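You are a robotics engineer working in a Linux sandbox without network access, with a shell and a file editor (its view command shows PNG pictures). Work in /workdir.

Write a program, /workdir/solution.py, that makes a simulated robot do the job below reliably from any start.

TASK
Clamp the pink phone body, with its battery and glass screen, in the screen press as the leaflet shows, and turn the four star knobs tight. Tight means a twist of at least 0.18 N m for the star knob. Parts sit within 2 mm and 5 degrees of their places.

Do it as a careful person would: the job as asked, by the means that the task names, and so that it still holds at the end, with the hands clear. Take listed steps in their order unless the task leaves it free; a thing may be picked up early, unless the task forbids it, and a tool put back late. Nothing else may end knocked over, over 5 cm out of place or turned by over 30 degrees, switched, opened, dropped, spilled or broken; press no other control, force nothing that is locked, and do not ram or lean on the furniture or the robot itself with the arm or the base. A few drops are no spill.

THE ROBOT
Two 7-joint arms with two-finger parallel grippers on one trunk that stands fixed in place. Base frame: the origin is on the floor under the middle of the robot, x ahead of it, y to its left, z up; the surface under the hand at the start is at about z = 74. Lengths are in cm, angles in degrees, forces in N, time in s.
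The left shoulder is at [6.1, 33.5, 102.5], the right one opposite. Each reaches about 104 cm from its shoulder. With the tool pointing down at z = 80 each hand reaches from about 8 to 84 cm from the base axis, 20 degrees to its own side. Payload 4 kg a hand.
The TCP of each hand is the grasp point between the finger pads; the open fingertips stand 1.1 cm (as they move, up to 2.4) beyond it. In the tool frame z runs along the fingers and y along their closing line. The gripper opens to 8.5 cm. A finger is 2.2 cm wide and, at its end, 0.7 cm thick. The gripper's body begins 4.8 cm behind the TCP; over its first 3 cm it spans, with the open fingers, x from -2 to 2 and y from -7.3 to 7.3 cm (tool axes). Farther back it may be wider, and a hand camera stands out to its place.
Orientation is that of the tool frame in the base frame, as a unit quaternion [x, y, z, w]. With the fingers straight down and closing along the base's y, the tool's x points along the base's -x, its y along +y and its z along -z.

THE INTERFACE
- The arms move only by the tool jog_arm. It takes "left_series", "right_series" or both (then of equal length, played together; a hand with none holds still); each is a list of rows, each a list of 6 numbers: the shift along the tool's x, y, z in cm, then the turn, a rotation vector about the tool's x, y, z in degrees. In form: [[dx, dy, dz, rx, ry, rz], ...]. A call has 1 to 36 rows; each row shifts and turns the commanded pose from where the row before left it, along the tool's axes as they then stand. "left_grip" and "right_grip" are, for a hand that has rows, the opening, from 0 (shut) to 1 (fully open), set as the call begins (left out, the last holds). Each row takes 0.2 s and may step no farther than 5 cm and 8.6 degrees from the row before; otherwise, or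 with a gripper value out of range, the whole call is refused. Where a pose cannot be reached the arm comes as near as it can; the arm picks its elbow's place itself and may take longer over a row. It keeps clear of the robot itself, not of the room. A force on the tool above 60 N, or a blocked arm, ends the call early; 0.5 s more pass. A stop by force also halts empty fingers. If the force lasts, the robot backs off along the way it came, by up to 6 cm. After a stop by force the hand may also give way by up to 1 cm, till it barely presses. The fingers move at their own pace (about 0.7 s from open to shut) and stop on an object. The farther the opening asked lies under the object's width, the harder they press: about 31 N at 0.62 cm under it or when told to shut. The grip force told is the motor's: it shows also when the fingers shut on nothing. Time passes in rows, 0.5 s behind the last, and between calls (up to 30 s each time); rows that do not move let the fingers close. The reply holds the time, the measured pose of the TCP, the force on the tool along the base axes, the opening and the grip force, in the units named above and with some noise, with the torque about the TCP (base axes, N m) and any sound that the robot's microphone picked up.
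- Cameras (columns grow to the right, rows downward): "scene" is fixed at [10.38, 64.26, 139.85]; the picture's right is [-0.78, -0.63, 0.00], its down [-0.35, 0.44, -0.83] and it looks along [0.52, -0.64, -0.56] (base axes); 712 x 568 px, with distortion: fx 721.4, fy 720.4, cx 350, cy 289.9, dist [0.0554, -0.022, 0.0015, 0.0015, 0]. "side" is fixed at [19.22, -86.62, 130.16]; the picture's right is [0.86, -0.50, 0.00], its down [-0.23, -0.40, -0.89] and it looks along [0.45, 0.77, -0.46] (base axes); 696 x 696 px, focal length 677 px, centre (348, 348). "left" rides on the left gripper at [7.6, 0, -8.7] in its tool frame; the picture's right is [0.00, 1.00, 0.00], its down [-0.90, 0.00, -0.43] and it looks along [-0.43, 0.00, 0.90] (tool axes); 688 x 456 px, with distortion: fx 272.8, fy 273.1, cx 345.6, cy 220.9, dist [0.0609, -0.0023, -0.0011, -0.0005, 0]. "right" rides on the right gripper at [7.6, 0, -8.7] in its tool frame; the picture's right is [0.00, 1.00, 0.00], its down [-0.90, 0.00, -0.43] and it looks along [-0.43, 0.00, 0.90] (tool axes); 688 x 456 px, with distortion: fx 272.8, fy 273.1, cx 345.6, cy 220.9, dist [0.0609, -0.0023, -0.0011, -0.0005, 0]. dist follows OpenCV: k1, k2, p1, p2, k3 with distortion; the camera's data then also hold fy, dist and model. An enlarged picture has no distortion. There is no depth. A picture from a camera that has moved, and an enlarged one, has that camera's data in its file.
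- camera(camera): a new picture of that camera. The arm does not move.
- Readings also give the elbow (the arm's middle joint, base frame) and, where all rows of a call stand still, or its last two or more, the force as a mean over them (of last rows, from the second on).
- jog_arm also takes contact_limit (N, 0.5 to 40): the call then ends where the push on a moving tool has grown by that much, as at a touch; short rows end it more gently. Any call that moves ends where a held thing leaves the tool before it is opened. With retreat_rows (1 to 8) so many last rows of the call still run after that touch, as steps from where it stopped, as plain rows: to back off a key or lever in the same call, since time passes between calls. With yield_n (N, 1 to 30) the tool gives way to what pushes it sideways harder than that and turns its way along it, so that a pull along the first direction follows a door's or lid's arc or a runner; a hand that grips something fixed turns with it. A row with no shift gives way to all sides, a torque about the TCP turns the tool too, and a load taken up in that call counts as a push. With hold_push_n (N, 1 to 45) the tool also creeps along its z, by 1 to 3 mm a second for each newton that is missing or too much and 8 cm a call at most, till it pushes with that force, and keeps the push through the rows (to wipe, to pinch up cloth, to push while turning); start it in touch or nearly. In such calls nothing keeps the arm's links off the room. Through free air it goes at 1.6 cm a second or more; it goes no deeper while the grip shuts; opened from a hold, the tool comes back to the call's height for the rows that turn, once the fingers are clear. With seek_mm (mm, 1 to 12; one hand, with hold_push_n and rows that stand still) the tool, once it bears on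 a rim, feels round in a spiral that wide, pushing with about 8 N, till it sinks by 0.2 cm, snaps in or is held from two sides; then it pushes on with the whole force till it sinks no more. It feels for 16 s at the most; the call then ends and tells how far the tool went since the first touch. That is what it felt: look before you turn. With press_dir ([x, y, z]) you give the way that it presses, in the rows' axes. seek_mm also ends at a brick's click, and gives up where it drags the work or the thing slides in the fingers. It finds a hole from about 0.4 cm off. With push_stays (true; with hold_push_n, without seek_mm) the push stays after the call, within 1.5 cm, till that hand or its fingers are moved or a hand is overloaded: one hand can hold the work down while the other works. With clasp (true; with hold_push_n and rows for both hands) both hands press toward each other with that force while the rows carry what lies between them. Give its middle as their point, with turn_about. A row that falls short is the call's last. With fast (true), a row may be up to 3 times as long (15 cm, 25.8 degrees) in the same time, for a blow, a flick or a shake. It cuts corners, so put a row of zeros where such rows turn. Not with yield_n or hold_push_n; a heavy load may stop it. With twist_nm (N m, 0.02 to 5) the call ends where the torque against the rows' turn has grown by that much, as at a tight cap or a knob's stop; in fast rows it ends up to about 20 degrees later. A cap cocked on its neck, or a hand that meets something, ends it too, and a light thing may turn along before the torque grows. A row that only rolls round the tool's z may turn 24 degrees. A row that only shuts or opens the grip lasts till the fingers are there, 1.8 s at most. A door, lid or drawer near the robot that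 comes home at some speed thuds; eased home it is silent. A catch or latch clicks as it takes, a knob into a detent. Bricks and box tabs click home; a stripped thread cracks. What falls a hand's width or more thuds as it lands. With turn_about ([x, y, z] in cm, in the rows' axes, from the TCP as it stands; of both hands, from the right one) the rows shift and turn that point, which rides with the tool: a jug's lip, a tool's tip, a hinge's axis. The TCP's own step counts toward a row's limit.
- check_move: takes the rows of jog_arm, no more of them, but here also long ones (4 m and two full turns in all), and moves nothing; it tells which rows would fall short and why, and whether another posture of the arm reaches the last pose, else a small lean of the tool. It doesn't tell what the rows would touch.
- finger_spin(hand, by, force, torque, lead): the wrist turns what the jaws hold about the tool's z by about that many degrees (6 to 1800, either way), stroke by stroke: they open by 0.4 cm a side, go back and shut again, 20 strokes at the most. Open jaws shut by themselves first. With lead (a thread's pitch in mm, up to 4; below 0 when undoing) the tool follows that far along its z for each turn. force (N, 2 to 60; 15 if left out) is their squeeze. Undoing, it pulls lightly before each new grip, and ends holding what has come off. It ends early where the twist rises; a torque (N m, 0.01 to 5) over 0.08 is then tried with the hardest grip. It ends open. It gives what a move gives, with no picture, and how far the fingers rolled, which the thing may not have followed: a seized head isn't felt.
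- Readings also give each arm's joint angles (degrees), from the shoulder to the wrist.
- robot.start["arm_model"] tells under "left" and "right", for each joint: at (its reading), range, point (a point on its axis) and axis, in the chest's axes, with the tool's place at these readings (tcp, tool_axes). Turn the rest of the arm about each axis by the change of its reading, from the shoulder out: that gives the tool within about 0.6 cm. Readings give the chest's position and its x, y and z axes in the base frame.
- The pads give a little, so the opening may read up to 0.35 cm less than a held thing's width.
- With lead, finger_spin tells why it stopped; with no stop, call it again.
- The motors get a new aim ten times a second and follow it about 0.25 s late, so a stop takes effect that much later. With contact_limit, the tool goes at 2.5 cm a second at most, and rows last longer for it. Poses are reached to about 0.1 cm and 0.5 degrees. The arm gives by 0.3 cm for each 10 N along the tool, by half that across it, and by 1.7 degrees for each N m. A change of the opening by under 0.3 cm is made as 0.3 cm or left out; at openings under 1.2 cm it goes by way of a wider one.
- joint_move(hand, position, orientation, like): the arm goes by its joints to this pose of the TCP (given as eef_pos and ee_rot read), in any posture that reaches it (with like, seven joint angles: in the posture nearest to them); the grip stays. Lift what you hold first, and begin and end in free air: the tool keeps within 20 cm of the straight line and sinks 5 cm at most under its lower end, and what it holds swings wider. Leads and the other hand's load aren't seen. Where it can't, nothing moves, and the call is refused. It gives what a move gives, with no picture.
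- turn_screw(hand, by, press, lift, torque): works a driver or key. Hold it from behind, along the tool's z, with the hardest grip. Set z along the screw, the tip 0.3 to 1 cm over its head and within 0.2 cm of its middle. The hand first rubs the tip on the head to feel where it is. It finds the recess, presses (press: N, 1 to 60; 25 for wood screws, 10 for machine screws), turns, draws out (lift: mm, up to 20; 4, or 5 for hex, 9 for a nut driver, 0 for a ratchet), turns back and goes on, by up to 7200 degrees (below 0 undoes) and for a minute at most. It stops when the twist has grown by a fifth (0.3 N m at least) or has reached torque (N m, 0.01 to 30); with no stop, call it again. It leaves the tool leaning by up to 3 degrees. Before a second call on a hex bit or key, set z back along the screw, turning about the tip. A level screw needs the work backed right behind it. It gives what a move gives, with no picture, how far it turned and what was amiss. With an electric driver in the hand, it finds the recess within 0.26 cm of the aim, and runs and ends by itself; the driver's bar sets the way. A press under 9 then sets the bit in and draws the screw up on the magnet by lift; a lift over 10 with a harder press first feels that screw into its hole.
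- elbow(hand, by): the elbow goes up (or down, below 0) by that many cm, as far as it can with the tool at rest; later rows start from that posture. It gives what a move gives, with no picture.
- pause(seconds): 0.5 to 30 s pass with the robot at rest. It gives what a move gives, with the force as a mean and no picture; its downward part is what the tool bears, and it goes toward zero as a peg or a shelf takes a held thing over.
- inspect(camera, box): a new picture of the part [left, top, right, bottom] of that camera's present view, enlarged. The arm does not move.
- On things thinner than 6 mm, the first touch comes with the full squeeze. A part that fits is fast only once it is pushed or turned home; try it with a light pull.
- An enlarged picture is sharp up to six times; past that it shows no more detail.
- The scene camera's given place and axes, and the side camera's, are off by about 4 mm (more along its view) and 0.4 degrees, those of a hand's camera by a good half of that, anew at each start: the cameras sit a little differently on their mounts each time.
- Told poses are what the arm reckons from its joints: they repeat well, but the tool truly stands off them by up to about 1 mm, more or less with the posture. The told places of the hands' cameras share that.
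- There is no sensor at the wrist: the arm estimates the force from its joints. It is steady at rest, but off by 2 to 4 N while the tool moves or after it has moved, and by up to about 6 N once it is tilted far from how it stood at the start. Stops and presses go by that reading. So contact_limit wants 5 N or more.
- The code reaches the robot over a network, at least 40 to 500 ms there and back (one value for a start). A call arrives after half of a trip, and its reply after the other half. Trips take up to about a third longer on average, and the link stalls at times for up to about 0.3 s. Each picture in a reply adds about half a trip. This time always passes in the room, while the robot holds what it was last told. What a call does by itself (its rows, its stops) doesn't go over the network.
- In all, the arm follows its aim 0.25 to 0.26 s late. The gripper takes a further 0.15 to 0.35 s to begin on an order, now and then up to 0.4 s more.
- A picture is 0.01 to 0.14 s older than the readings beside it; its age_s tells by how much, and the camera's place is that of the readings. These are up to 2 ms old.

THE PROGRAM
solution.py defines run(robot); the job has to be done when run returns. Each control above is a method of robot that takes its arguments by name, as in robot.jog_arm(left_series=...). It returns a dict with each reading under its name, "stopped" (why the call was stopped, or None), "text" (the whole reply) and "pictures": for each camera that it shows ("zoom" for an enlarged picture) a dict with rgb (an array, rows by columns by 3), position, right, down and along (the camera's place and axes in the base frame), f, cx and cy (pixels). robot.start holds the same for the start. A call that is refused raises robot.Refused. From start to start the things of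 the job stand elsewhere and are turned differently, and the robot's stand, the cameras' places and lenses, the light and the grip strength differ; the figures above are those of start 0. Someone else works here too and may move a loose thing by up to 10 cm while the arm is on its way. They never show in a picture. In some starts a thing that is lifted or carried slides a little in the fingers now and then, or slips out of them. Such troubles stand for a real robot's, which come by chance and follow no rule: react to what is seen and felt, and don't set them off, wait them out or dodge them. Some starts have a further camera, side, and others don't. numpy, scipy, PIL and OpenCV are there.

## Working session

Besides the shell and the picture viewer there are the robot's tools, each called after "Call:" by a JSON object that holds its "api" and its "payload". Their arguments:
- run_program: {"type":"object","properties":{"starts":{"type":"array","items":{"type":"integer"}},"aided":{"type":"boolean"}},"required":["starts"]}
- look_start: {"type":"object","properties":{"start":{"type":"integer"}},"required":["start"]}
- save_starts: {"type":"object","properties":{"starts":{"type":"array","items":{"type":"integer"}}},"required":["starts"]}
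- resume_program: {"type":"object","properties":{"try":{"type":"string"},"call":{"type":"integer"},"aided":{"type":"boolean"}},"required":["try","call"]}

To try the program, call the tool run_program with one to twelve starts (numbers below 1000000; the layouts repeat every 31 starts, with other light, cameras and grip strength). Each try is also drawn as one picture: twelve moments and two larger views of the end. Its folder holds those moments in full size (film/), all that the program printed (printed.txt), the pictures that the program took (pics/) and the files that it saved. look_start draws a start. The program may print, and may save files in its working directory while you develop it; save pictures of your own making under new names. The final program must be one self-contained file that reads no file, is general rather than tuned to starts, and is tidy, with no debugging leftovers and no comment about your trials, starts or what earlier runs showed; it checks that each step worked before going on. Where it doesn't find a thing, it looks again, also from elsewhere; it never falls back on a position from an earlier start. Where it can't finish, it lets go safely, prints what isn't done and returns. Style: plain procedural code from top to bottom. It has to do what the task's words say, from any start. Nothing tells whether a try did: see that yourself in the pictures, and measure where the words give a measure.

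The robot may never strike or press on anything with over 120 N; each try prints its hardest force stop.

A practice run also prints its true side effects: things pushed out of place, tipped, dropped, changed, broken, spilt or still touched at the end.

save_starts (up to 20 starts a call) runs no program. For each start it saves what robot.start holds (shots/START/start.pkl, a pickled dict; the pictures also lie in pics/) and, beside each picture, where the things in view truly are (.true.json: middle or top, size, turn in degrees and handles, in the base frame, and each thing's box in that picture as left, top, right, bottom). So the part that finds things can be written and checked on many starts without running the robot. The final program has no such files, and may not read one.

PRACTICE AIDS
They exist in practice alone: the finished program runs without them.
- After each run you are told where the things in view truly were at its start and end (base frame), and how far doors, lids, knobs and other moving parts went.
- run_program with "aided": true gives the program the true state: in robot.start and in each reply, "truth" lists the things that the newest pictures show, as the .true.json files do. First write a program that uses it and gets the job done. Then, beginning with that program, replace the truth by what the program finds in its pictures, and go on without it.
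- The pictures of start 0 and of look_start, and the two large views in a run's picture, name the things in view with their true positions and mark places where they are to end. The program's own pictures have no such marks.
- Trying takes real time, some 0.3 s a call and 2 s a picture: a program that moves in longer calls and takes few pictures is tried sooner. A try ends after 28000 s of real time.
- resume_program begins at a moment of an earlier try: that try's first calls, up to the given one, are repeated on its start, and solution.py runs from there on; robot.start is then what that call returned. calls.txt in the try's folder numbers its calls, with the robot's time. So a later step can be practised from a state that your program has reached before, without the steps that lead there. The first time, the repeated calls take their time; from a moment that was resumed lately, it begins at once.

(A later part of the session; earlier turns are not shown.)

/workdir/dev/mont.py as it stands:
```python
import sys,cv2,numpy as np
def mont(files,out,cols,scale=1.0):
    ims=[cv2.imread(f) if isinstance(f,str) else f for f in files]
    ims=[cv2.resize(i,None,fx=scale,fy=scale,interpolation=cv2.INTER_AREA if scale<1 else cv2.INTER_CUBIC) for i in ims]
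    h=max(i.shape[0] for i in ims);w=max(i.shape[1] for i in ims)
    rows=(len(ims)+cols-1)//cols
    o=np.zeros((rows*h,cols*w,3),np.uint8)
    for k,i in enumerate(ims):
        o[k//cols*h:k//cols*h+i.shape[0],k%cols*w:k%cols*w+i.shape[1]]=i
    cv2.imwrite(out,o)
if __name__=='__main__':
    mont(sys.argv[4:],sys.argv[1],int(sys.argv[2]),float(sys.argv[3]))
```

View /workdir/view/a.png

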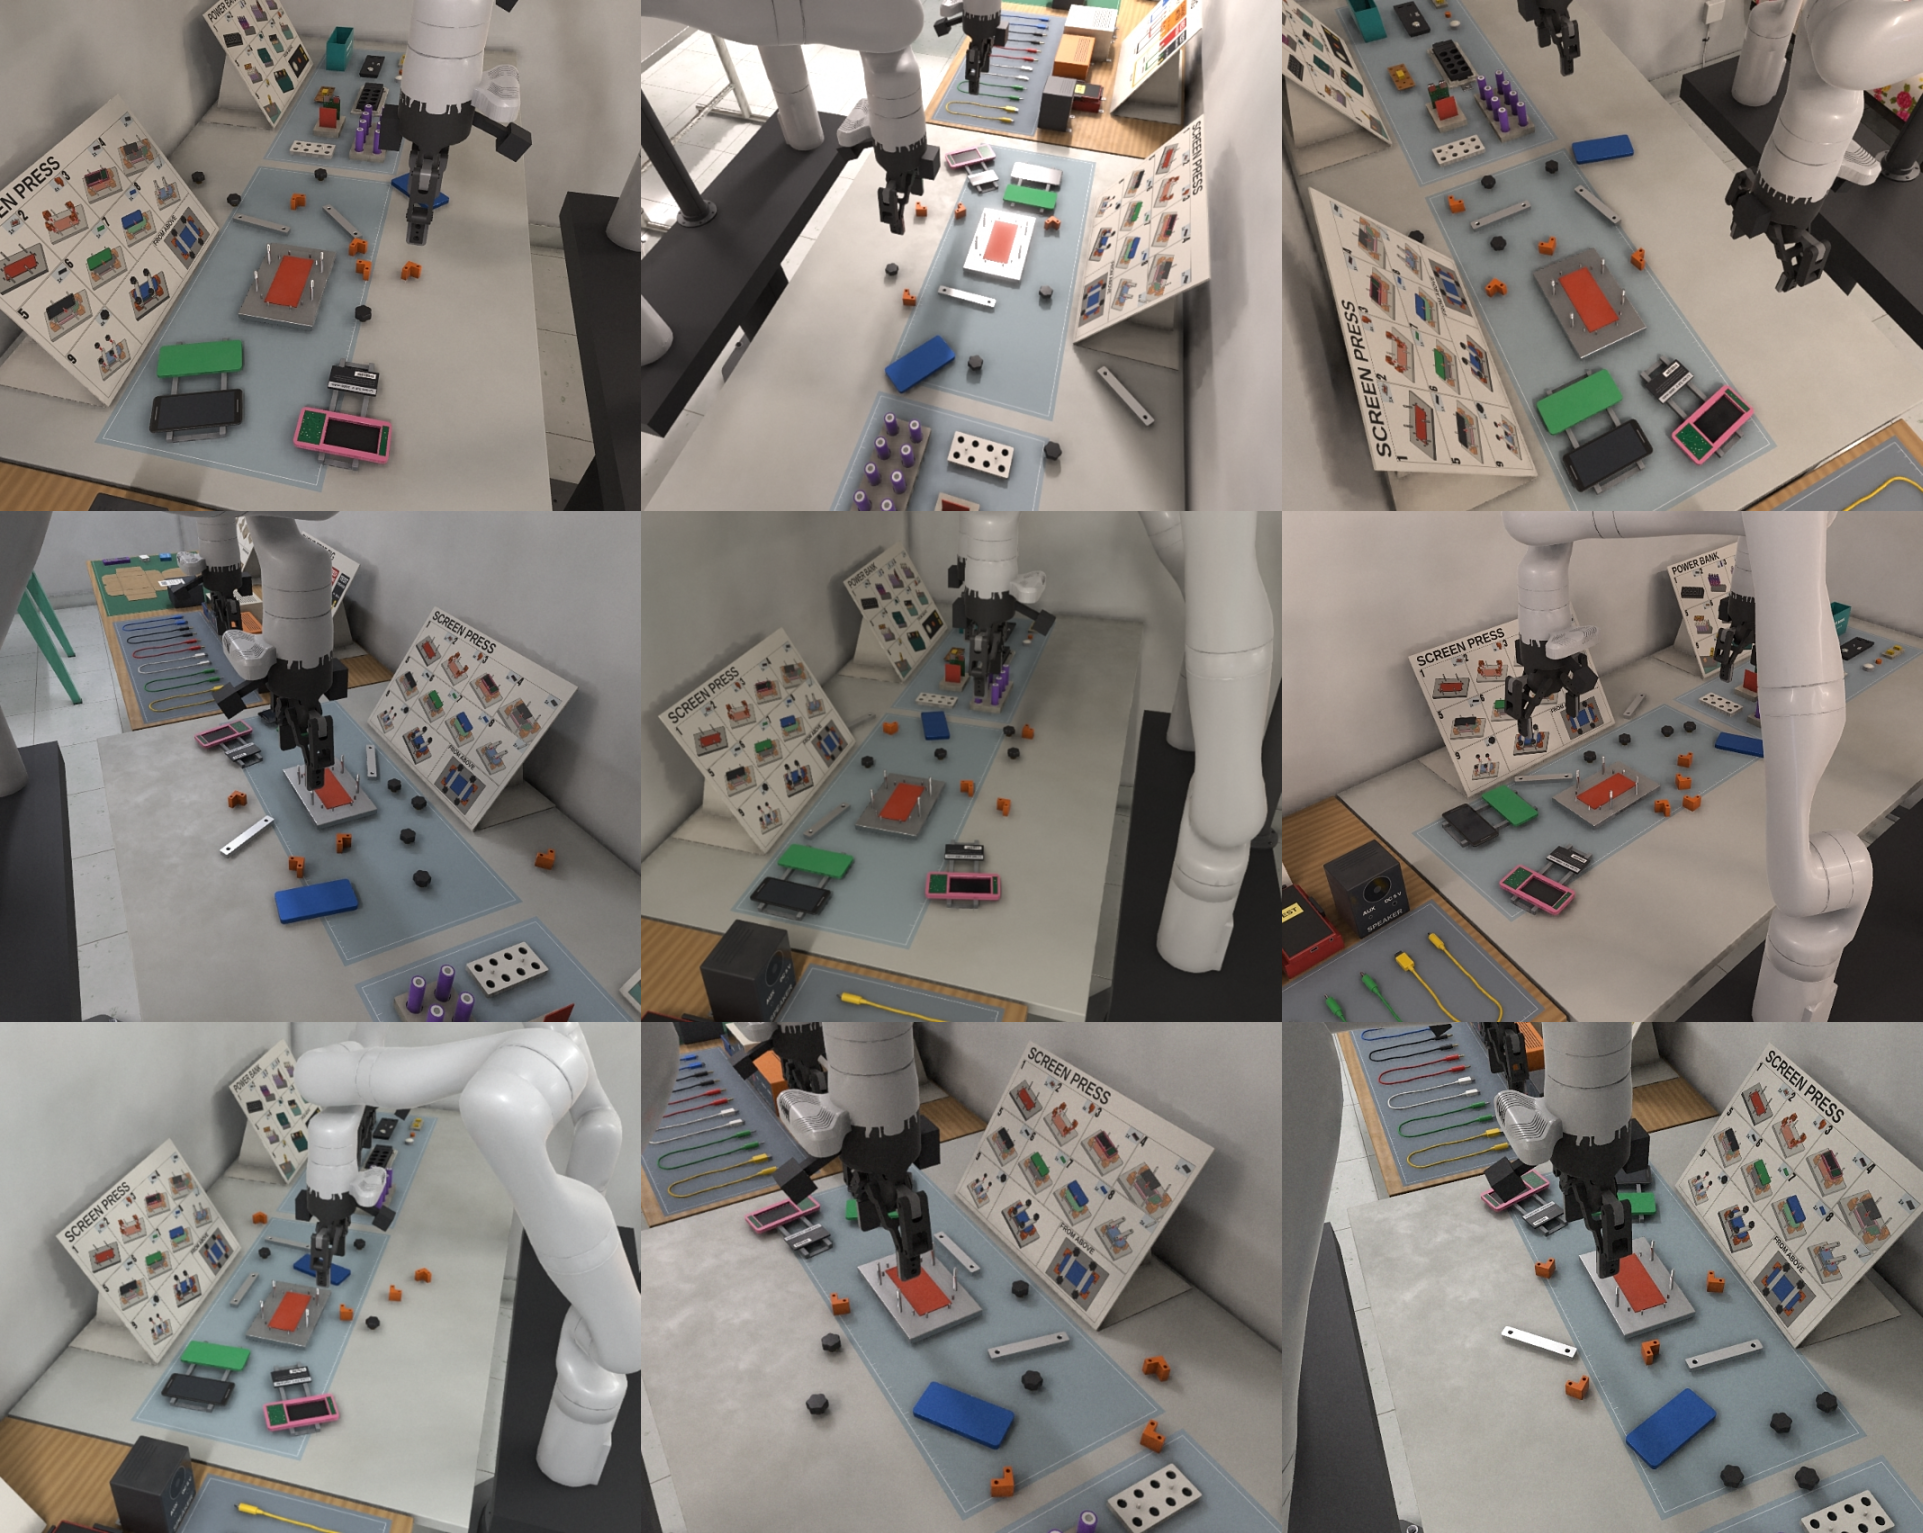

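View /workdir/view/b.png

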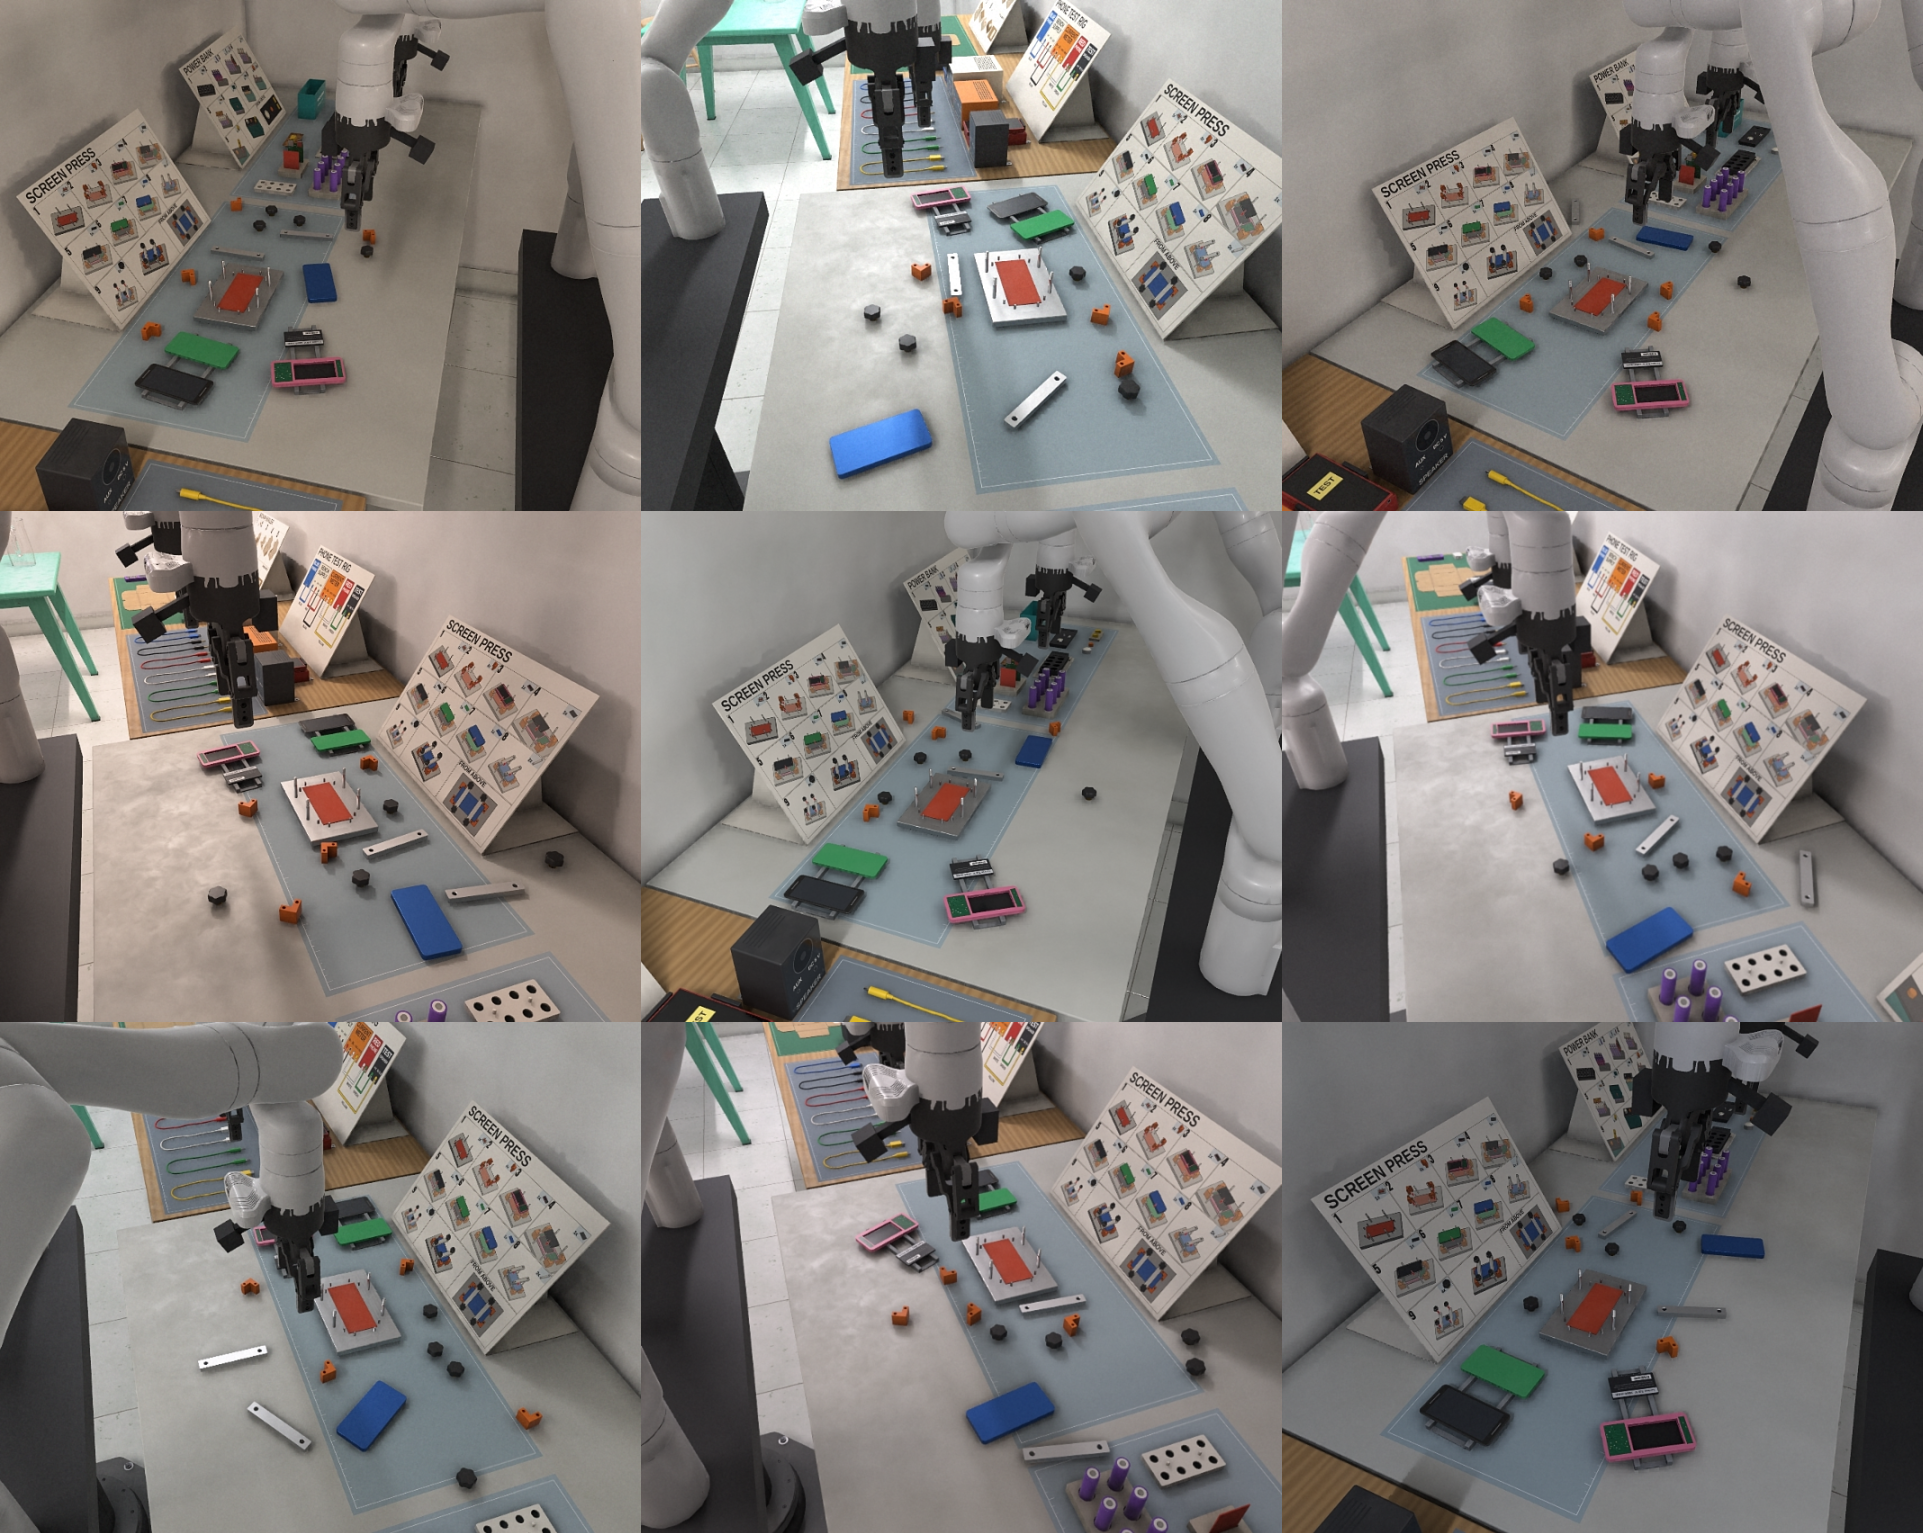

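```bash
cd /workdir; cat > dev/lib0.py <<'E'
import numpy as np, cv2, pickle, time, json
from scipy.spatial.transform import Rotation as Rot

def project(cam,P):
    P=np.atleast_2d(np.array(P,float))-np.array(cam['position'])
    x=P@np.array(cam['right']);y=P@np.array(cam['down']);z=P@np.array(cam['along'])
    x=x/z;y=y/z
    if cam.get('dist') is not None:
        k1,k2,p1,p2,k3=cam['dist'];r=x*x+y*y;g=1+k1*r+k2*r*r+k3*r**3
        x,y=x*g+2*p1*x*y+p2*(r+2*x*x),y*g+p1*(r+2*y*y)+2*p2*x*y
    return np.stack([cam['f']*x+cam['cx'],cam.get('fy',cam['f'])*y+cam['cy']],1)

def down(yaw):
    return Rot.from_euler('z',yaw,degrees=True)*Rot.from_quat([0,1,0,0])

def rows_to(p0,R0,p1,R1,step=4.5,turn=8.0,nmin=1):
    p0=np.array(p0,float);p1=np.array(p1,float)
    rv=(R0.inv()*R1).as_rotvec(degrees=True)
    n=int(max(nmin,np.ceil(np.linalg.norm(p1-p0)/step),np.ceil(np.linalg.norm(rv)/turn)))
    rows=[];R=R0
    for i in range(n):
        rows.append([float(v) for v in list(R.inv().apply((p1-p0)/n))+list(rv/n)])
        R=R*Rot.from_rotvec(rv/n,degrees=True)
    return rows
S={}
def go(robot,h,p,R,grip=None,**kw):
    r=S['r']
    rows=rows_to(r[h+'_eef_pos'],Rot.from_quat(r[h+'_ee_rot']),p,R)
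    a={h+'_series':rows}
    if grip is not None:a[h+'_grip']=grip
    t=time.time()
    r=robot.jog_arm(**a,**kw);S['r']=r
    print('go',h,np.round(p,2),'->',r[h+'_eef_pos'],np.round((R.inv()*Rot.from_quat(r[h+'_ee_rot'])).as_rotvec(degrees=True),2),r['stopped'],r[h+'_contact_force'],r[h+'_joint angles'],r['clock'],list(r.get('pictures',{})),round(time.time()-t,1))
    return r
def zoom(robot,name,cam,P,half):
    P=np.array(P,float)
    u,v=project(cam,P)[0];d=(P-np.array(cam['position']))@np.array(cam['along']);s=half*cam['f']/d
    t=time.time()
    r=robot.inspect(camera=name,box=[int(u-s),int(v-s),int(u+s),int(v+s)])
    z=r['pictures']['zoom']
    print('zoom',name,[int(u-s),int(v-s),int(u+s),int(v+s)],{k:v for k,v in z.items() if k!='rgb'},z['rgb'].shape,round(time.time()-t,1))
    return r
E
cat dev/lib0.py > solution.py; cat >> solution.py <<'E'
def run(robot):
    S['r']=robot.start
    print(robot.start.get('truth'))
    r=robot.inspect(camera='side',box=[330,160,580,410]);print(r['text'])
    r=go(robot,'left',[55,5,100],down(0)*Rot.from_euler('y',-25,degrees=True));print(r['text'])
    r=robot.camera(camera='left');print(r['text'],r.keys())
    r=go(robot,'left',[58,0,88],down(0))
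    r=robot.camera(camera='left');print(r.get('truth'))
    cam=r['pictures']['left']
    r=zoom(robot,'left',cam,[60,0,75],11);print(r.get('truth'))
    r=go(robot,'left',[62,0,105],down(0)*Rot.from_euler('y',-20,degrees=True))
    cam=robot.camera(camera='left')['pictures']['left']
    for y in (10,0,-10):
        for x,z in ((90,94),(86,87),(82,79)):
            try: zoom(robot,'left',cam,[x,y,z],7)
            except robot.Refused as e: print(e)
E
```

```text
(no output)
```

Call:
{"api": "run_program", "payload": {"starts": [0], "aided": true}}

```text
start 0: the program ran to its end; ended at 10 s after 17 calls; force stops 0; side effects: none; picture: runs/003_start0/film.png
truly, at the start (base frame, cm): corner guide middle [84.9, -25.9, 75.2], turned -129.0 degrees; corner guide middle [75.4, 3.4, 75.2], turned 148.0 degrees; corner guide middle [72.1, -11.4, 75.2], turned 104.0 degrees; corner guide middle [49.2, -25.5, 75.2], turned 4.0 degrees; pink phone body middle [42.9, 14.2, 75.3], turned 25.0 degrees; slim battery middle [46.6, 6.0, 75.2], turned 25.0 degrees; glass screen middle [65.5, 28.4, 75.1], turned -8.0 degrees; foam pad middle [64.3, 19.5, 75.3], turned -8.0 degrees; pressure plate middle [57.4, -20.0, 74.5], turned -81.0 degrees; cross bar middle [69.1, -26.4, 74.5], turned -89.0 degrees; cross bar middle [85.5, -37.1, 74.5], turned -4.0 degrees; star knob middle [71.9, 10.3, 75.0], turned 109.0 degrees; star knob middle [56.1, -35.0, 75.0], turned 80.0 degrees; star knob middle [44.8, -16.8, 75.0], turned 60.0 degrees; star knob middle [71.6, -20.3, 75.0], turned 20.0 degrees; parts rest middle [44.7, 10.1, 74.5], turned -65.0 degrees
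truly, at the end (base frame, cm): corner guide middle [84.9, -25.9, 75.2], turned -129.0 degrees; corner guide middle [75.4, 3.4, 75.2], turned 148.0 degrees; corner guide middle [72.1, -11.4, 75.2], turned 104.0 degrees; corner guide middle [49.2, -25.5, 75.2], turned 4.0 degrees; pink phone body middle [42.9, 14.2, 75.3], turned 25.0 degrees; slim battery middle [46.6, 6.0, 75.2], turned 25.0 degrees; glass screen middle [65.5, 28.4, 75.1], turned -8.0 degrees; foam pad middle [64.3, 19.5, 75.3], turned -8.0 degrees; pressure plate middle [57.4, -20.0, 74.5], turned -81.0 degrees; cross bar middle [69.1, -26.4, 74.5], turned -89.0 degrees; cross bar middle [85.5, -37.1, 74.5], turned -4.0 degrees; star knob middle [71.9, 10.3, 75.0], turned 109.0 degrees; star knob middle [56.1, -35.0, 75.0], turned 80.0 degrees; star knob middle [44.8, -16.8, 75.0], turned 60.0 degrees; star knob middle [71.6, -20.3, 75.0], turned 20.0 degrees; press base middle [60.5, 0.0, 76.9], turned -90.0 degrees
 [366, 221, 459, 314] {'position': array([ 5.1840e+01, -9.0000e-02,  1.1048e+02]), 'right': array([-6.e-04,  1.e+00,  2.e-04]), 'down': array([7.001e-01, 3.000e-04, 7.140e-01]), 'along': array([ 7.141e-01,  6.000e-04, -7.001e-01]), 'f': 1335.6, 'cx': 19.3, 'cy': -0.5, 'age_s': 0.114} (452, 688, 3) 0.5
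zoom left [365, 167, 452, 255] {'position': array([ 5.1840e+01, -9.0000e-02,  1.1047e+02]), 'right': array([-7.e-04,  1.e+00,  2.e-04]), 'down': array([7.002e-01, 4.000e-04, 7.139e-01]), 'along': array([ 7.139e-01,  6.000e-04, -7.002e-01]), 'f': 1406.7, 'cx': 22.0, 'cy': 276.5, 'age_s': 0.088} (452, 688, 3) 0.5
zoom left [297, 276, 395, 374] {'position': array([ 5.1840e+01, -9.0000e-02,  1.1047e+02]), 'right': array([-7.e-04,  1.e+00,  2.e-04]), 'down': array([7.002e-01, 4.000e-04, 7.139e-01]), 'along': array([ 7.139e-01,  6.000e-04, -7.002e-01]), 'f': 1290.6, 'cx': 342.0, 'cy': -259.6, 'age_s': 0.094} (452, 688, 3) 0.5
zoom left [299, 221, 392, 314] {'position': array([ 5.1840e+01, -9.0000e-02,  1.1048e+02]), 'right': array([-7.e-04,  1.e+00,  1.e-04]), 'down': array([7.001e-01, 4.000e-04, 7.140e-01]), 'along': array([ 7.140e-01,  6.000e-04, -7.001e-01]), 'f': 1335.6, 'cx': 344.3, 'cy': -0.5, 'age_s': 0.091} (452, 688, 3) 0.5
zoom left [302, 167, 389, 255] {'position': array([ 5.1840e+01, -9.0000e-02,  1.1048e+02]), 'right': array([-7.e-04,  1.e+00,  1.e-04]), 'down': array([7.001e-01, 4.000e-04, 7.140e-01]), 'along': array([ 7.140e-01,  6.000e-04, -7.001e-01]), 'f': 1406.7, 'cx': 344.3, 'cy': 276.5, 'age_s': 0.088} (452, 688, 3) 0.5
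zoom left [226, 276, 324, 375] {'position': array([ 5.1840e+01, -9.0000e-02,  1.1048e+02]), 'right': array([-7.e-04,  1.e+00,  1.e-04]), 'down': array([7.001e-01, 4.000e-04, 7.140e-01]), 'along': array([ 7.140e-01,  6.000e-04, -7.001e-01]), 'f': 1272.4, 'cx': 668.3, 'cy': -253.6, 'age_s': 0.082} (452, 688, 3) 0.6
zoom left [232, 221, 325, 314] {'position': array([ 5.1840e+01, -9.0000e-02,  1.1048e+02]), 'right': array([-7.e-04,  1.e+00,  1.e-04]), 'down': array([7.001e-01, 4.000e-04, 7.140e-01]), 'along': array([ 7.140e-01,  6.000e-04, -7.001e-01]), 'f': 1336.7, 'cx': 669.3, 'cy': -0.5, 'age_s': 0.099} (452, 688, 3) 0.6
zoom left [239, 167, 327, 255] {'position': array([ 5.1840e+01, -9.0000e-02,  1.1048e+02]), 'right': array([-7.e-04,  1.e+00,  1.e-04]), 'down': array([7.001e-01, 4.000e-04, 7.140e-01]), 'along': array([ 7.140e-01,  6.000e-04, -7.001e-01]), 'f': 1406.7, 'cx': 663.9, 'cy': 276.5, 'age_s': 0.082} (452, 688, 3) 0.5
```

```bash
cd /workdir; ls runs/003_start0 runs/003_start0/*/; cut -c1-900 runs/003_start0/printed.txt | head -80; cat runs/003_start0/calls.txt | cut -c1-200
```

```text
runs/003_start0:
calls.txt
film
film.png
pics
printed.txt
solution.py

runs/003_start0/film/:
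00_0s.png
01_0s.png
02_0s.png
03_6s.png
04_6s.png
05_6s.png
06_6s.png
07_6s.png
08_6s.png
09_10s.png
10_10s.png
11_10s.png

runs/003_start0/pics/:
000_left.json
000_left.png
000_right.json
000_right.png
000_scene.json
000_scene.png
000_side.json
000_side.png
001_zoom.json
001_zoom.png
003_left.json
003_left.png
005_left.json
005_left.png
006_zoom.json
006_zoom.png
009_left.json
009_left.png
010_zoom.json
010_zoom.png
011_zoom.json
011_zoom.png
012_zoom.json
012_zoom.png
013_zoom.json
013_zoom.png
014_zoom.json
014_zoom.png
015_zoom.json
015_zoom.png
016_zoom.json
016_zoom.png
017_zoom.json
017_zoom.png
018_zoom.json
018_zoom.png
[{'name': 'corner guide', 'centre': [84.9, -25.9, 75.2], 'size': [2.6, 2.6, 2.4], 'yaw': -129.0, 'tilt': 0, 'foot_top_z': [74.0, 76.4]}, {'name': 'corner guide', 'centre': [75.4, 3.4, 75.2], 'size': [2.6, 2.6, 2.4], 'yaw': 148.0, 'tilt': 0, 'foot_top_z': [74.0, 76.4]}, {'name': 'corner guide', 'centre': [72.1, -11.4, 75.2], 'size': [2.6, 2.6, 2.4], 'yaw': 104.0, 'tilt': 0, 'foot_top_z': [74.0, 76.4]}, {'name': 'corner guide', 'centre': [49.2, -25.5, 75.2], 'size': [2.6, 2.6, 2.4], 'yaw': 4.0, 'tilt': 0, 'foot_top_z': [74.0, 76.4]}, {'name': 'pink phone body', 'centre': [42.9, 14.2, 75.3], 'size': [12.4, 5.8, 0.7], 'yaw': 25.0, 'tilt': 0, 'foot_top_z': [75.0, 75.7]}, {'name': 'slim battery', 'centre': [46.6, 6.0, 75.2], 'size': [7.0, 4.0, 0.4], 'yaw': 25.0, 'tilt': 0, 'foot_top_z': [75.0, 75.4]}, {'name': 'glass screen', 'centre': [65.5, 28.4, 75.1], 'size': [12.4, 5.8, 0.3], 'yaw': -8.0,
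2.78 times; it has an f, cx and cy of its own
go left [ 55   5 100] -> [55.01, 5.11, 99.98] [-0.2   0.18  0.16] None [1.1, -0.1, -0.2] [24.2, 25.4, -19.9, 89.9, 32.1, 51.0, 122.0] 1.8 [] 1.0
clock: 1.8
left_eef_pos: [55.01, 5.11, 99.98]
left_ee_rot: [0.001, 0.977, 0.002, 0.215]
left_contact_force: [1.1, -0.1, -0.2]
left_ft_torque: [-0.12, 0.24, -0.13]
left_gripper_width: 8.51
left_finger_force: 0.0
left_joint angles: [24.2, 25.4, -19.9, 89.9, 32.1, 51.0, 122.0]
left_elbow: [22.5, 26.2, 140.6]
right_eef_pos: [45.79, -29.38, 105.37]
right_ee_rot: [0.001, 1.0, 0.0, 0.0]
right_contact_force: [0.2, 0.1, -0.1]
right_ft_torque: [0.01, 0.04, -0.01]
right_gripper_width: 8.51
right_finger_force: 0.0
right_joint angles: [-44.1, 35.6, -84.9, 88.9, 35.5, 87.9, 138.7]
right_elbow: [22.5, -50.5, 137.09]
left joints allow a turn about the tool's z of: [60.0, -360.0]
chest position: [-0.02, -0.0, 102.49]
chest axes: [[1.0, 0.0, 0.0], [0.0, 1.0, 0.0], [0.0, 0.0, 1.0]]
taken dict_keys(['stopped', 'text', 'taken', 'truth', 'pictures'])
go left [58  0 88] -> [58.11, -0.14, 88.06] [ 0.34 -0.11 -0.11] None [-1.0, 0.6, -0.2] [21.5, 52.2, -25.1, 59.6, 20.5, 71.8, 135.7] 3.7 [] 1.0
[{'name': 'corner guide', 'centre': [84.9, -25.9, 75.2], 'size': [2.6, 2.6, 2.4], 'yaw': -129.0, 'tilt': 0, 'foot_top_z': [74.0, 76.4]}, {'name': 'corner guide', 'centre': [75.4, 3.4, 75.2], 'size': [2.6, 2.6, 2.4], 'yaw': 148.0, 'tilt': 0, 'foot_top_z': [74.0, 76.4]}, {'name': 'corner guide', 'centre': [72.1, -11.4, 75.2], 'size': [2.6, 2.6, 2.4], 'yaw': 104.0, 'tilt': 0, 'foot_top_z': [74.0, 76.4]}, {'name': 'corner guide', 'centre': [49.2, -25.5, 75.2], 'size': [2.6, 2.6, 2.4], 'yaw': 4.0, 'tilt': 0, 'foot_top_z': [74.0, 76.4]}, {'name': 'pink phone body', 'centre': [42.9, 14.2, 75.3], 'size': [12.4, 5.8, 0.7], 'yaw':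 25.0, 'tilt': 0, 'foot_top_z': [75.0, 75.7]}, {'name': 'slim battery', 'centre': [46.6, 6.0, 75.2], 'size': [7.0, 4.0, 0.4], 'yaw': 25.0, 'tilt': 0, 'foot_top_z': [75.0, 75.4]}, {'name': 'glass screen', 'centre': [65.5, 28.4, 75.1], 'size': [12.4, 5.8, 0.3], 'yaw': -8.0,
zoom left [222, 84, 476, 338] {'position': array([50.47, -0.18, 96.68]), 'right': array([-0.0028,  1.    , -0.0063]), 'down': array([0.901 , 0.0052, 0.4337]), 'along': array([ 0.4337, -0.0044, -0.901 ]), 'f': 492.6, 'cx': 337.8, 'cy': 242.9, 'age_s': 0.096} (452, 688, 3) 0.6
[{'name': 'corner guide', 'centre': [84.9, -25.9, 75.2], 'size': [2.6, 2.6, 2.4], 'yaw': -129.0, 'tilt': 0, 'foot_top_z': [74.0, 76.4]}, {'name': 'corner guide', 'centre': [75.4, 3.4, 75.2], 'size': [2.6, 2.6, 2.4], 'yaw': 148.0, 'tilt': 0, 'foot_top_z': [74.0, 76.4]}, {'name': 'corner guide', 'centre': [72.1, -11.4, 75.2], 'size': [2.6, 2.6, 2.4], 'yaw': 104.0, 'tilt': 0, 'foot_top_z': [74.0, 76.4]}, {'name': 'corner guide', 'centre': [49.2, -25.5, 75.2], 'size': [2.6, 2.6, 2.4], 'yaw': 4.0, 'tilt': 0, 'foot_top_z': [74.0, 76.4]}, {'name': 'pink phone body', 'centre': [42.9, 14.2, 75.3], 'size': [12.4, 5.8, 0.7], 'yaw': 25.0, 'tilt': 0, 'foot_top_z': [75.0, 75.7]}, {'name': 'slim battery', 'centre': [46.6, 6.0, 75.2], 'size': [7.0, 4.0, 0.4], 'yaw': 25.0, 'tilt': 0, 'foot_top_z': [75.0, 75.4]}, {'name': 'glass screen', 'centre': [65.5, 28.4, 75.1], 'size': [12.4, 5.8, 0.3], 'yaw': -8.0,
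go left [ 62   0 105] -> [61.92, 0.04, 105.01] [0.   0.08 0.  ] None [0.5, -0.4, -0.3] [25.5, 37.9, -22.6, 57.8, 28.2, 72.6, 132.8] 5.9 [] 1.0
zoom left [368, 277, 466, 375] {'position': array([ 5.183e+01, -1.000e-01,  1.105e+02]), 'right': array([-6.e-04,  1.e+00,  1.e-04]), 'down': array([6.997e-01, 4.000e-04, 7.144e-01]), 'along': array([ 7.144e-01,  5.000e-04, -6.997e-01]), 'f': 1286.3, 'cx': 11.6, 'cy': -261.4, 'age_s': 0.087} (452, 688, 3) 0.6
zoom left [366, 221, 459, 314] {'position': array([ 5.1840e+01, -9.0000e-02,  1.1048e+02]), 'right': array([-6.e-04,  1.e+00,  2.e-04]), 'down': array([7.001e-01, 3.000e-04, 7.140e-01]), 'along': array([ 7.141e-01,  6.000e-04, -7.001e-01]), 'f': 1335.6, 'cx': 19.3, 'cy': -0.5, 'age_s': 0.114} (452, 688, 3) 0.5
zoom left [365, 167, 452, 255] {'position': array([ 5.1840e+01, -9.0000e-02,  1.1047e+02]), 'right': array([-7.e-04,  1.e+00,  2.e-04]), 'down': array([7.002e-01, 4.000e-04, 7.139e-01]), 'along': array([ 7.139e-01,  6.000e-04, -7.002e-01]), 'f': 1406.7, 'cx': 22.0, 'cy': 276.5, 'age_s': 0.088} (452, 688, 3) 0.5
zoom left [297, 276, 395, 374] {'position': array([ 5.1840e+01, -9.0000e-02,  1.1047e+02]), 'right': array([-7.e-04,  1.e+00,  2.e-04]), 'down': array([7.002e-01, 4.000e-04, 7.139e-01]), 'along': array([ 7.139e-01,  6.000e-04, -7.002e-01]), 'f': 1290.6, 'cx': 342.0, 'cy': -259.6, 'age_s': 0.094} (452, 688, 3) 0.5
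zoom left [299, 221, 392, 314] {'position': array([ 5.1840e+01, -9.0000e-02,  1.1048e+02]), 'right': array([-7.e-04,  1.e+00,  1.e-04]), 'down': array([7.001e-01, 4.000e-04, 7.140e-01]), 'along': array([ 7.140e-01,  6.000e-04, -7.001e-01]), 'f': 1335.6, 'cx': 344.3, 'cy': -0.5, 'age_s': 0.091} (452, 688, 3) 0.5
zoom left [302, 167, 389, 255] {'position': array([ 5.1840e+01, -9.0000e-02,  1.1048e+02]), 'right': array([-7.e-04,  1.e+00,  1.e-04]), 'down': array([7.001e-01, 4.000e-04, 7.140e-01]), 'along': array([ 7.140e-01,  6.000e-04, -7.001e-01]), 'f': 1406.7, 'cx': 344.3, 'cy': 276.5, 'age_s': 0.088} (452, 688, 3) 0.5
zoom left [226, 276, 324, 375] {'position': array([ 5.1840e+01, -9.0000e-02,  1.1048e+02]), 'right': array([-7.e-04,  1.e+00,  1.e-04]), 'down': array([7.001e-01, 4.000e-04, 7.140e-01]), 'along': array([ 7.140e-01,  6.000e-04, -7.001e-01]), 'f': 1272.4, 'cx': 668.3, 'cy': -253.6, 'age_s': 0.082} (452, 688, 3) 0.6
zoom left [232, 221, 325, 314] {'position': array([ 5.1840e+01, -9.0000e-02,  1.1048e+02]), 'right': array([-7.e-04,  1.e+00,  1.e-04]), 'down': array([7.001e-01, 4.000e-04, 7.140e-01]), 'along': array([ 7.140e-01,  6.000e-04, -7.001e-01]), 'f': 1336.7, 'cx': 669.3, 'cy': -0.5, 'age_s': 0.099} (452, 688, 3) 0.6
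zoom left [239, 167, 327, 255] {'position': array([ 5.1840e+01, -9.0000e-02,  1.1048e+02]), 'right': array([-7.e-04,  1.e+00,  1.e-04]), 'down': array([7.001e-01, 4.000e-04, 7.140e-01]), 'along': array([ 7.140e-01,  6.000e-04, -7.001e-01]), 'f': 1406.7, 'cx': 663.9, 'cy': 276.5, 'age_s': 0.082} (452, 688, 3) 0.5
1 0.2 s inspect
2 1.8 s jog_arm
3 2.1 s camera
4 3.7 s jog_arm
5 3.9 s camera
6 4.3 s inspect
7 5.9 s jog_arm
8 6.1 s camera
9 6.5 s inspect
10 6.8 s inspect
11 7.2 s inspect
12 7.5 s inspect
13 7.8 s inspect
14 8.2 s inspect
15 8.6 s inspect
16 9.0 s inspect
17 9.3 s inspect
```

```bash
cd /workdir; P=runs/003_start0/pics; python dev/mont.py view/a.png 3 1 $P/001_zoom.png $P/005_left.png $P/006_zoom.png $P/009_left.png $P/014_zoom.png $P/015_zoom.png
```

```text
(no output)
```

View /workdir/view/a.png

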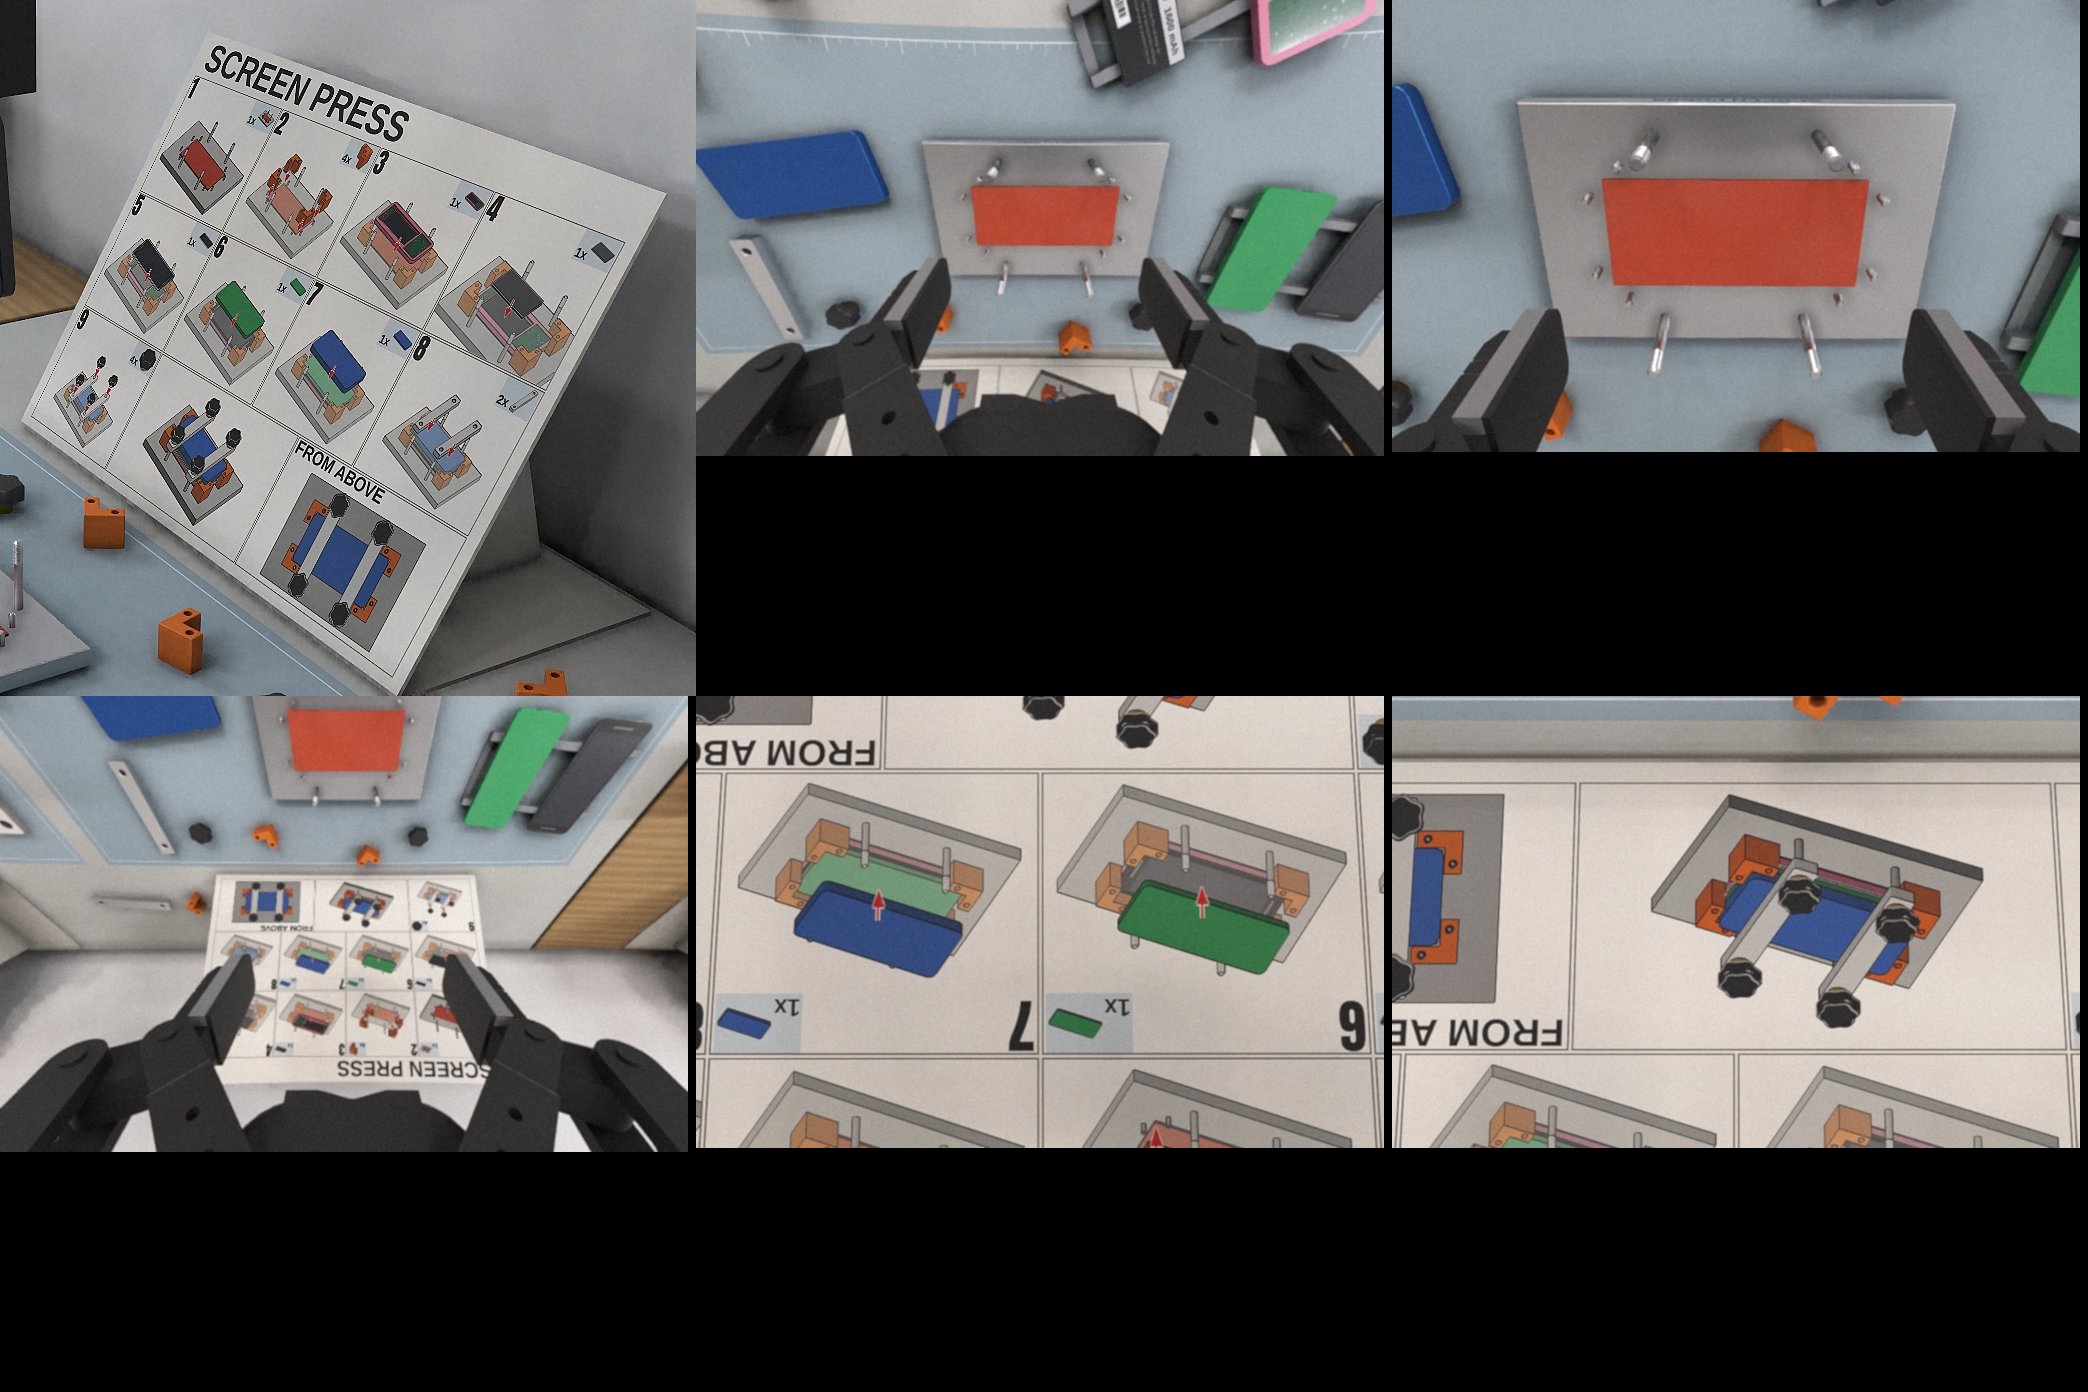

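```bash
cd /workdir; sed -i "s/^    print('zoom'.*$//" dev/lib0.py; cat dev/lib0.py > solution.py; cat >> solution.py <<'E'
CAMP=np.array([7.6,0,-8.7])
def view(robot,h,P,dist,tilt,yaw,half,name):
    # camera axis through P, tilt from vertical
    R=down(yaw)*Rot.from_euler('y',25.5-tilt,degrees=True)
    al=R.apply([-0.4305,0,0.9026])
    p=np.array(P)-al*dist-R.apply(CAMP)
    go(robot,h,p,R);robot.pause(seconds=0.5)
    cam=robot.camera(camera=h)['pictures'][h]
    z=zoom(robot,h,cam,P,half)['pictures']['zoom']
    OUT[name]=z;OUT[name+'_full']=cam
    return cam
OUT={}
def run(robot):
    S['r']=robot.start
    r=go(robot,'left',[62,0,105],down(0)*Rot.from_euler('y',-38,degrees=True))
    cam=robot.camera(camera='left')['pictures']['left']
    OUT['leaf']=cam
    for i,P in enumerate([[90,12,94],[90,4,94],[90,-4,94],[90,-12,94],[87,12,87],[87,-12,87],[83,12,79],[83,0,79],[83,-12,79]]):
        OUT['leaf%d'%i]=zoom(robot,'left',cam,P,5.5)['pictures']['zoom']
    view(robot,'left',[60.5,0,75.2],21,0,0,7.5,'base_top')
    view(robot,'left',[60.5,0,76],21,60,0,7.5,'base_60')
    view(robot,'left',[60.5,0,76],23,60,-80,7.5,'base_60b')
    view(robot,'left',[42.9,14.2,75.5],17,0,-65,4.6,'body_top')
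    view(robot,'left',[42.9,14.2,75.5],18,45,-65,4.6,'body_45')
    view(robot,'left',[46.6,6,75.5],17,0,-65,4.6,'bat_top')
    view(robot,'left',[46.6,6,75.5],18,45,-30,4.6,'bat_45')
    view(robot,'left',[65.5,28.4,75.3],17,0,-98,4.6,'glass_top')
    view(robot,'left',[65.5,28.4,75.3],18,55,-30,4.6,'glass_45')
    view(robot,'left',[64.3,19.5,75.3],18,55,-10,4.6,'foam_45')
    go(robot,'left',[45,30,100],down(0))
    view(robot,'right',[49.2,-25.5,75.2],17,0,0,2.2,'guide_top')
    view(robot,'right',[49.2,-25.5,75.2],17,50,40,2.2,'guide_50')
    view(robot,'right',[71.6,-20.3,75],17,0,0,2.2,'knob_top')
    view(robot,'right',[71.6,-20.3,75],22,70,0,2.2,'knob_70')
    view(robot,'right',[69.1,-26.4,75],17,0,90,4.6,'bar_top')
    view(robot,'right',[69.1,-26.4,75],18,50,10,4.6,'bar_50')
    view(robot,'right',[57.4,-20,75],17,0,9,4.6,'plate_top')
    view(robot,'right',[57.4,-20,75],18,55,9,4.6,'plate_50')
    view(robot,'right',[60.5,0,75.2],21,0,0,7.5,'base_topR')
    view(robot,'right',[60.5,0,76],23,60,70,7.5,'base_60R')
    pickle.dump(OUT,open('views.pkl','wb'))
E
```

```text
(no output)
```

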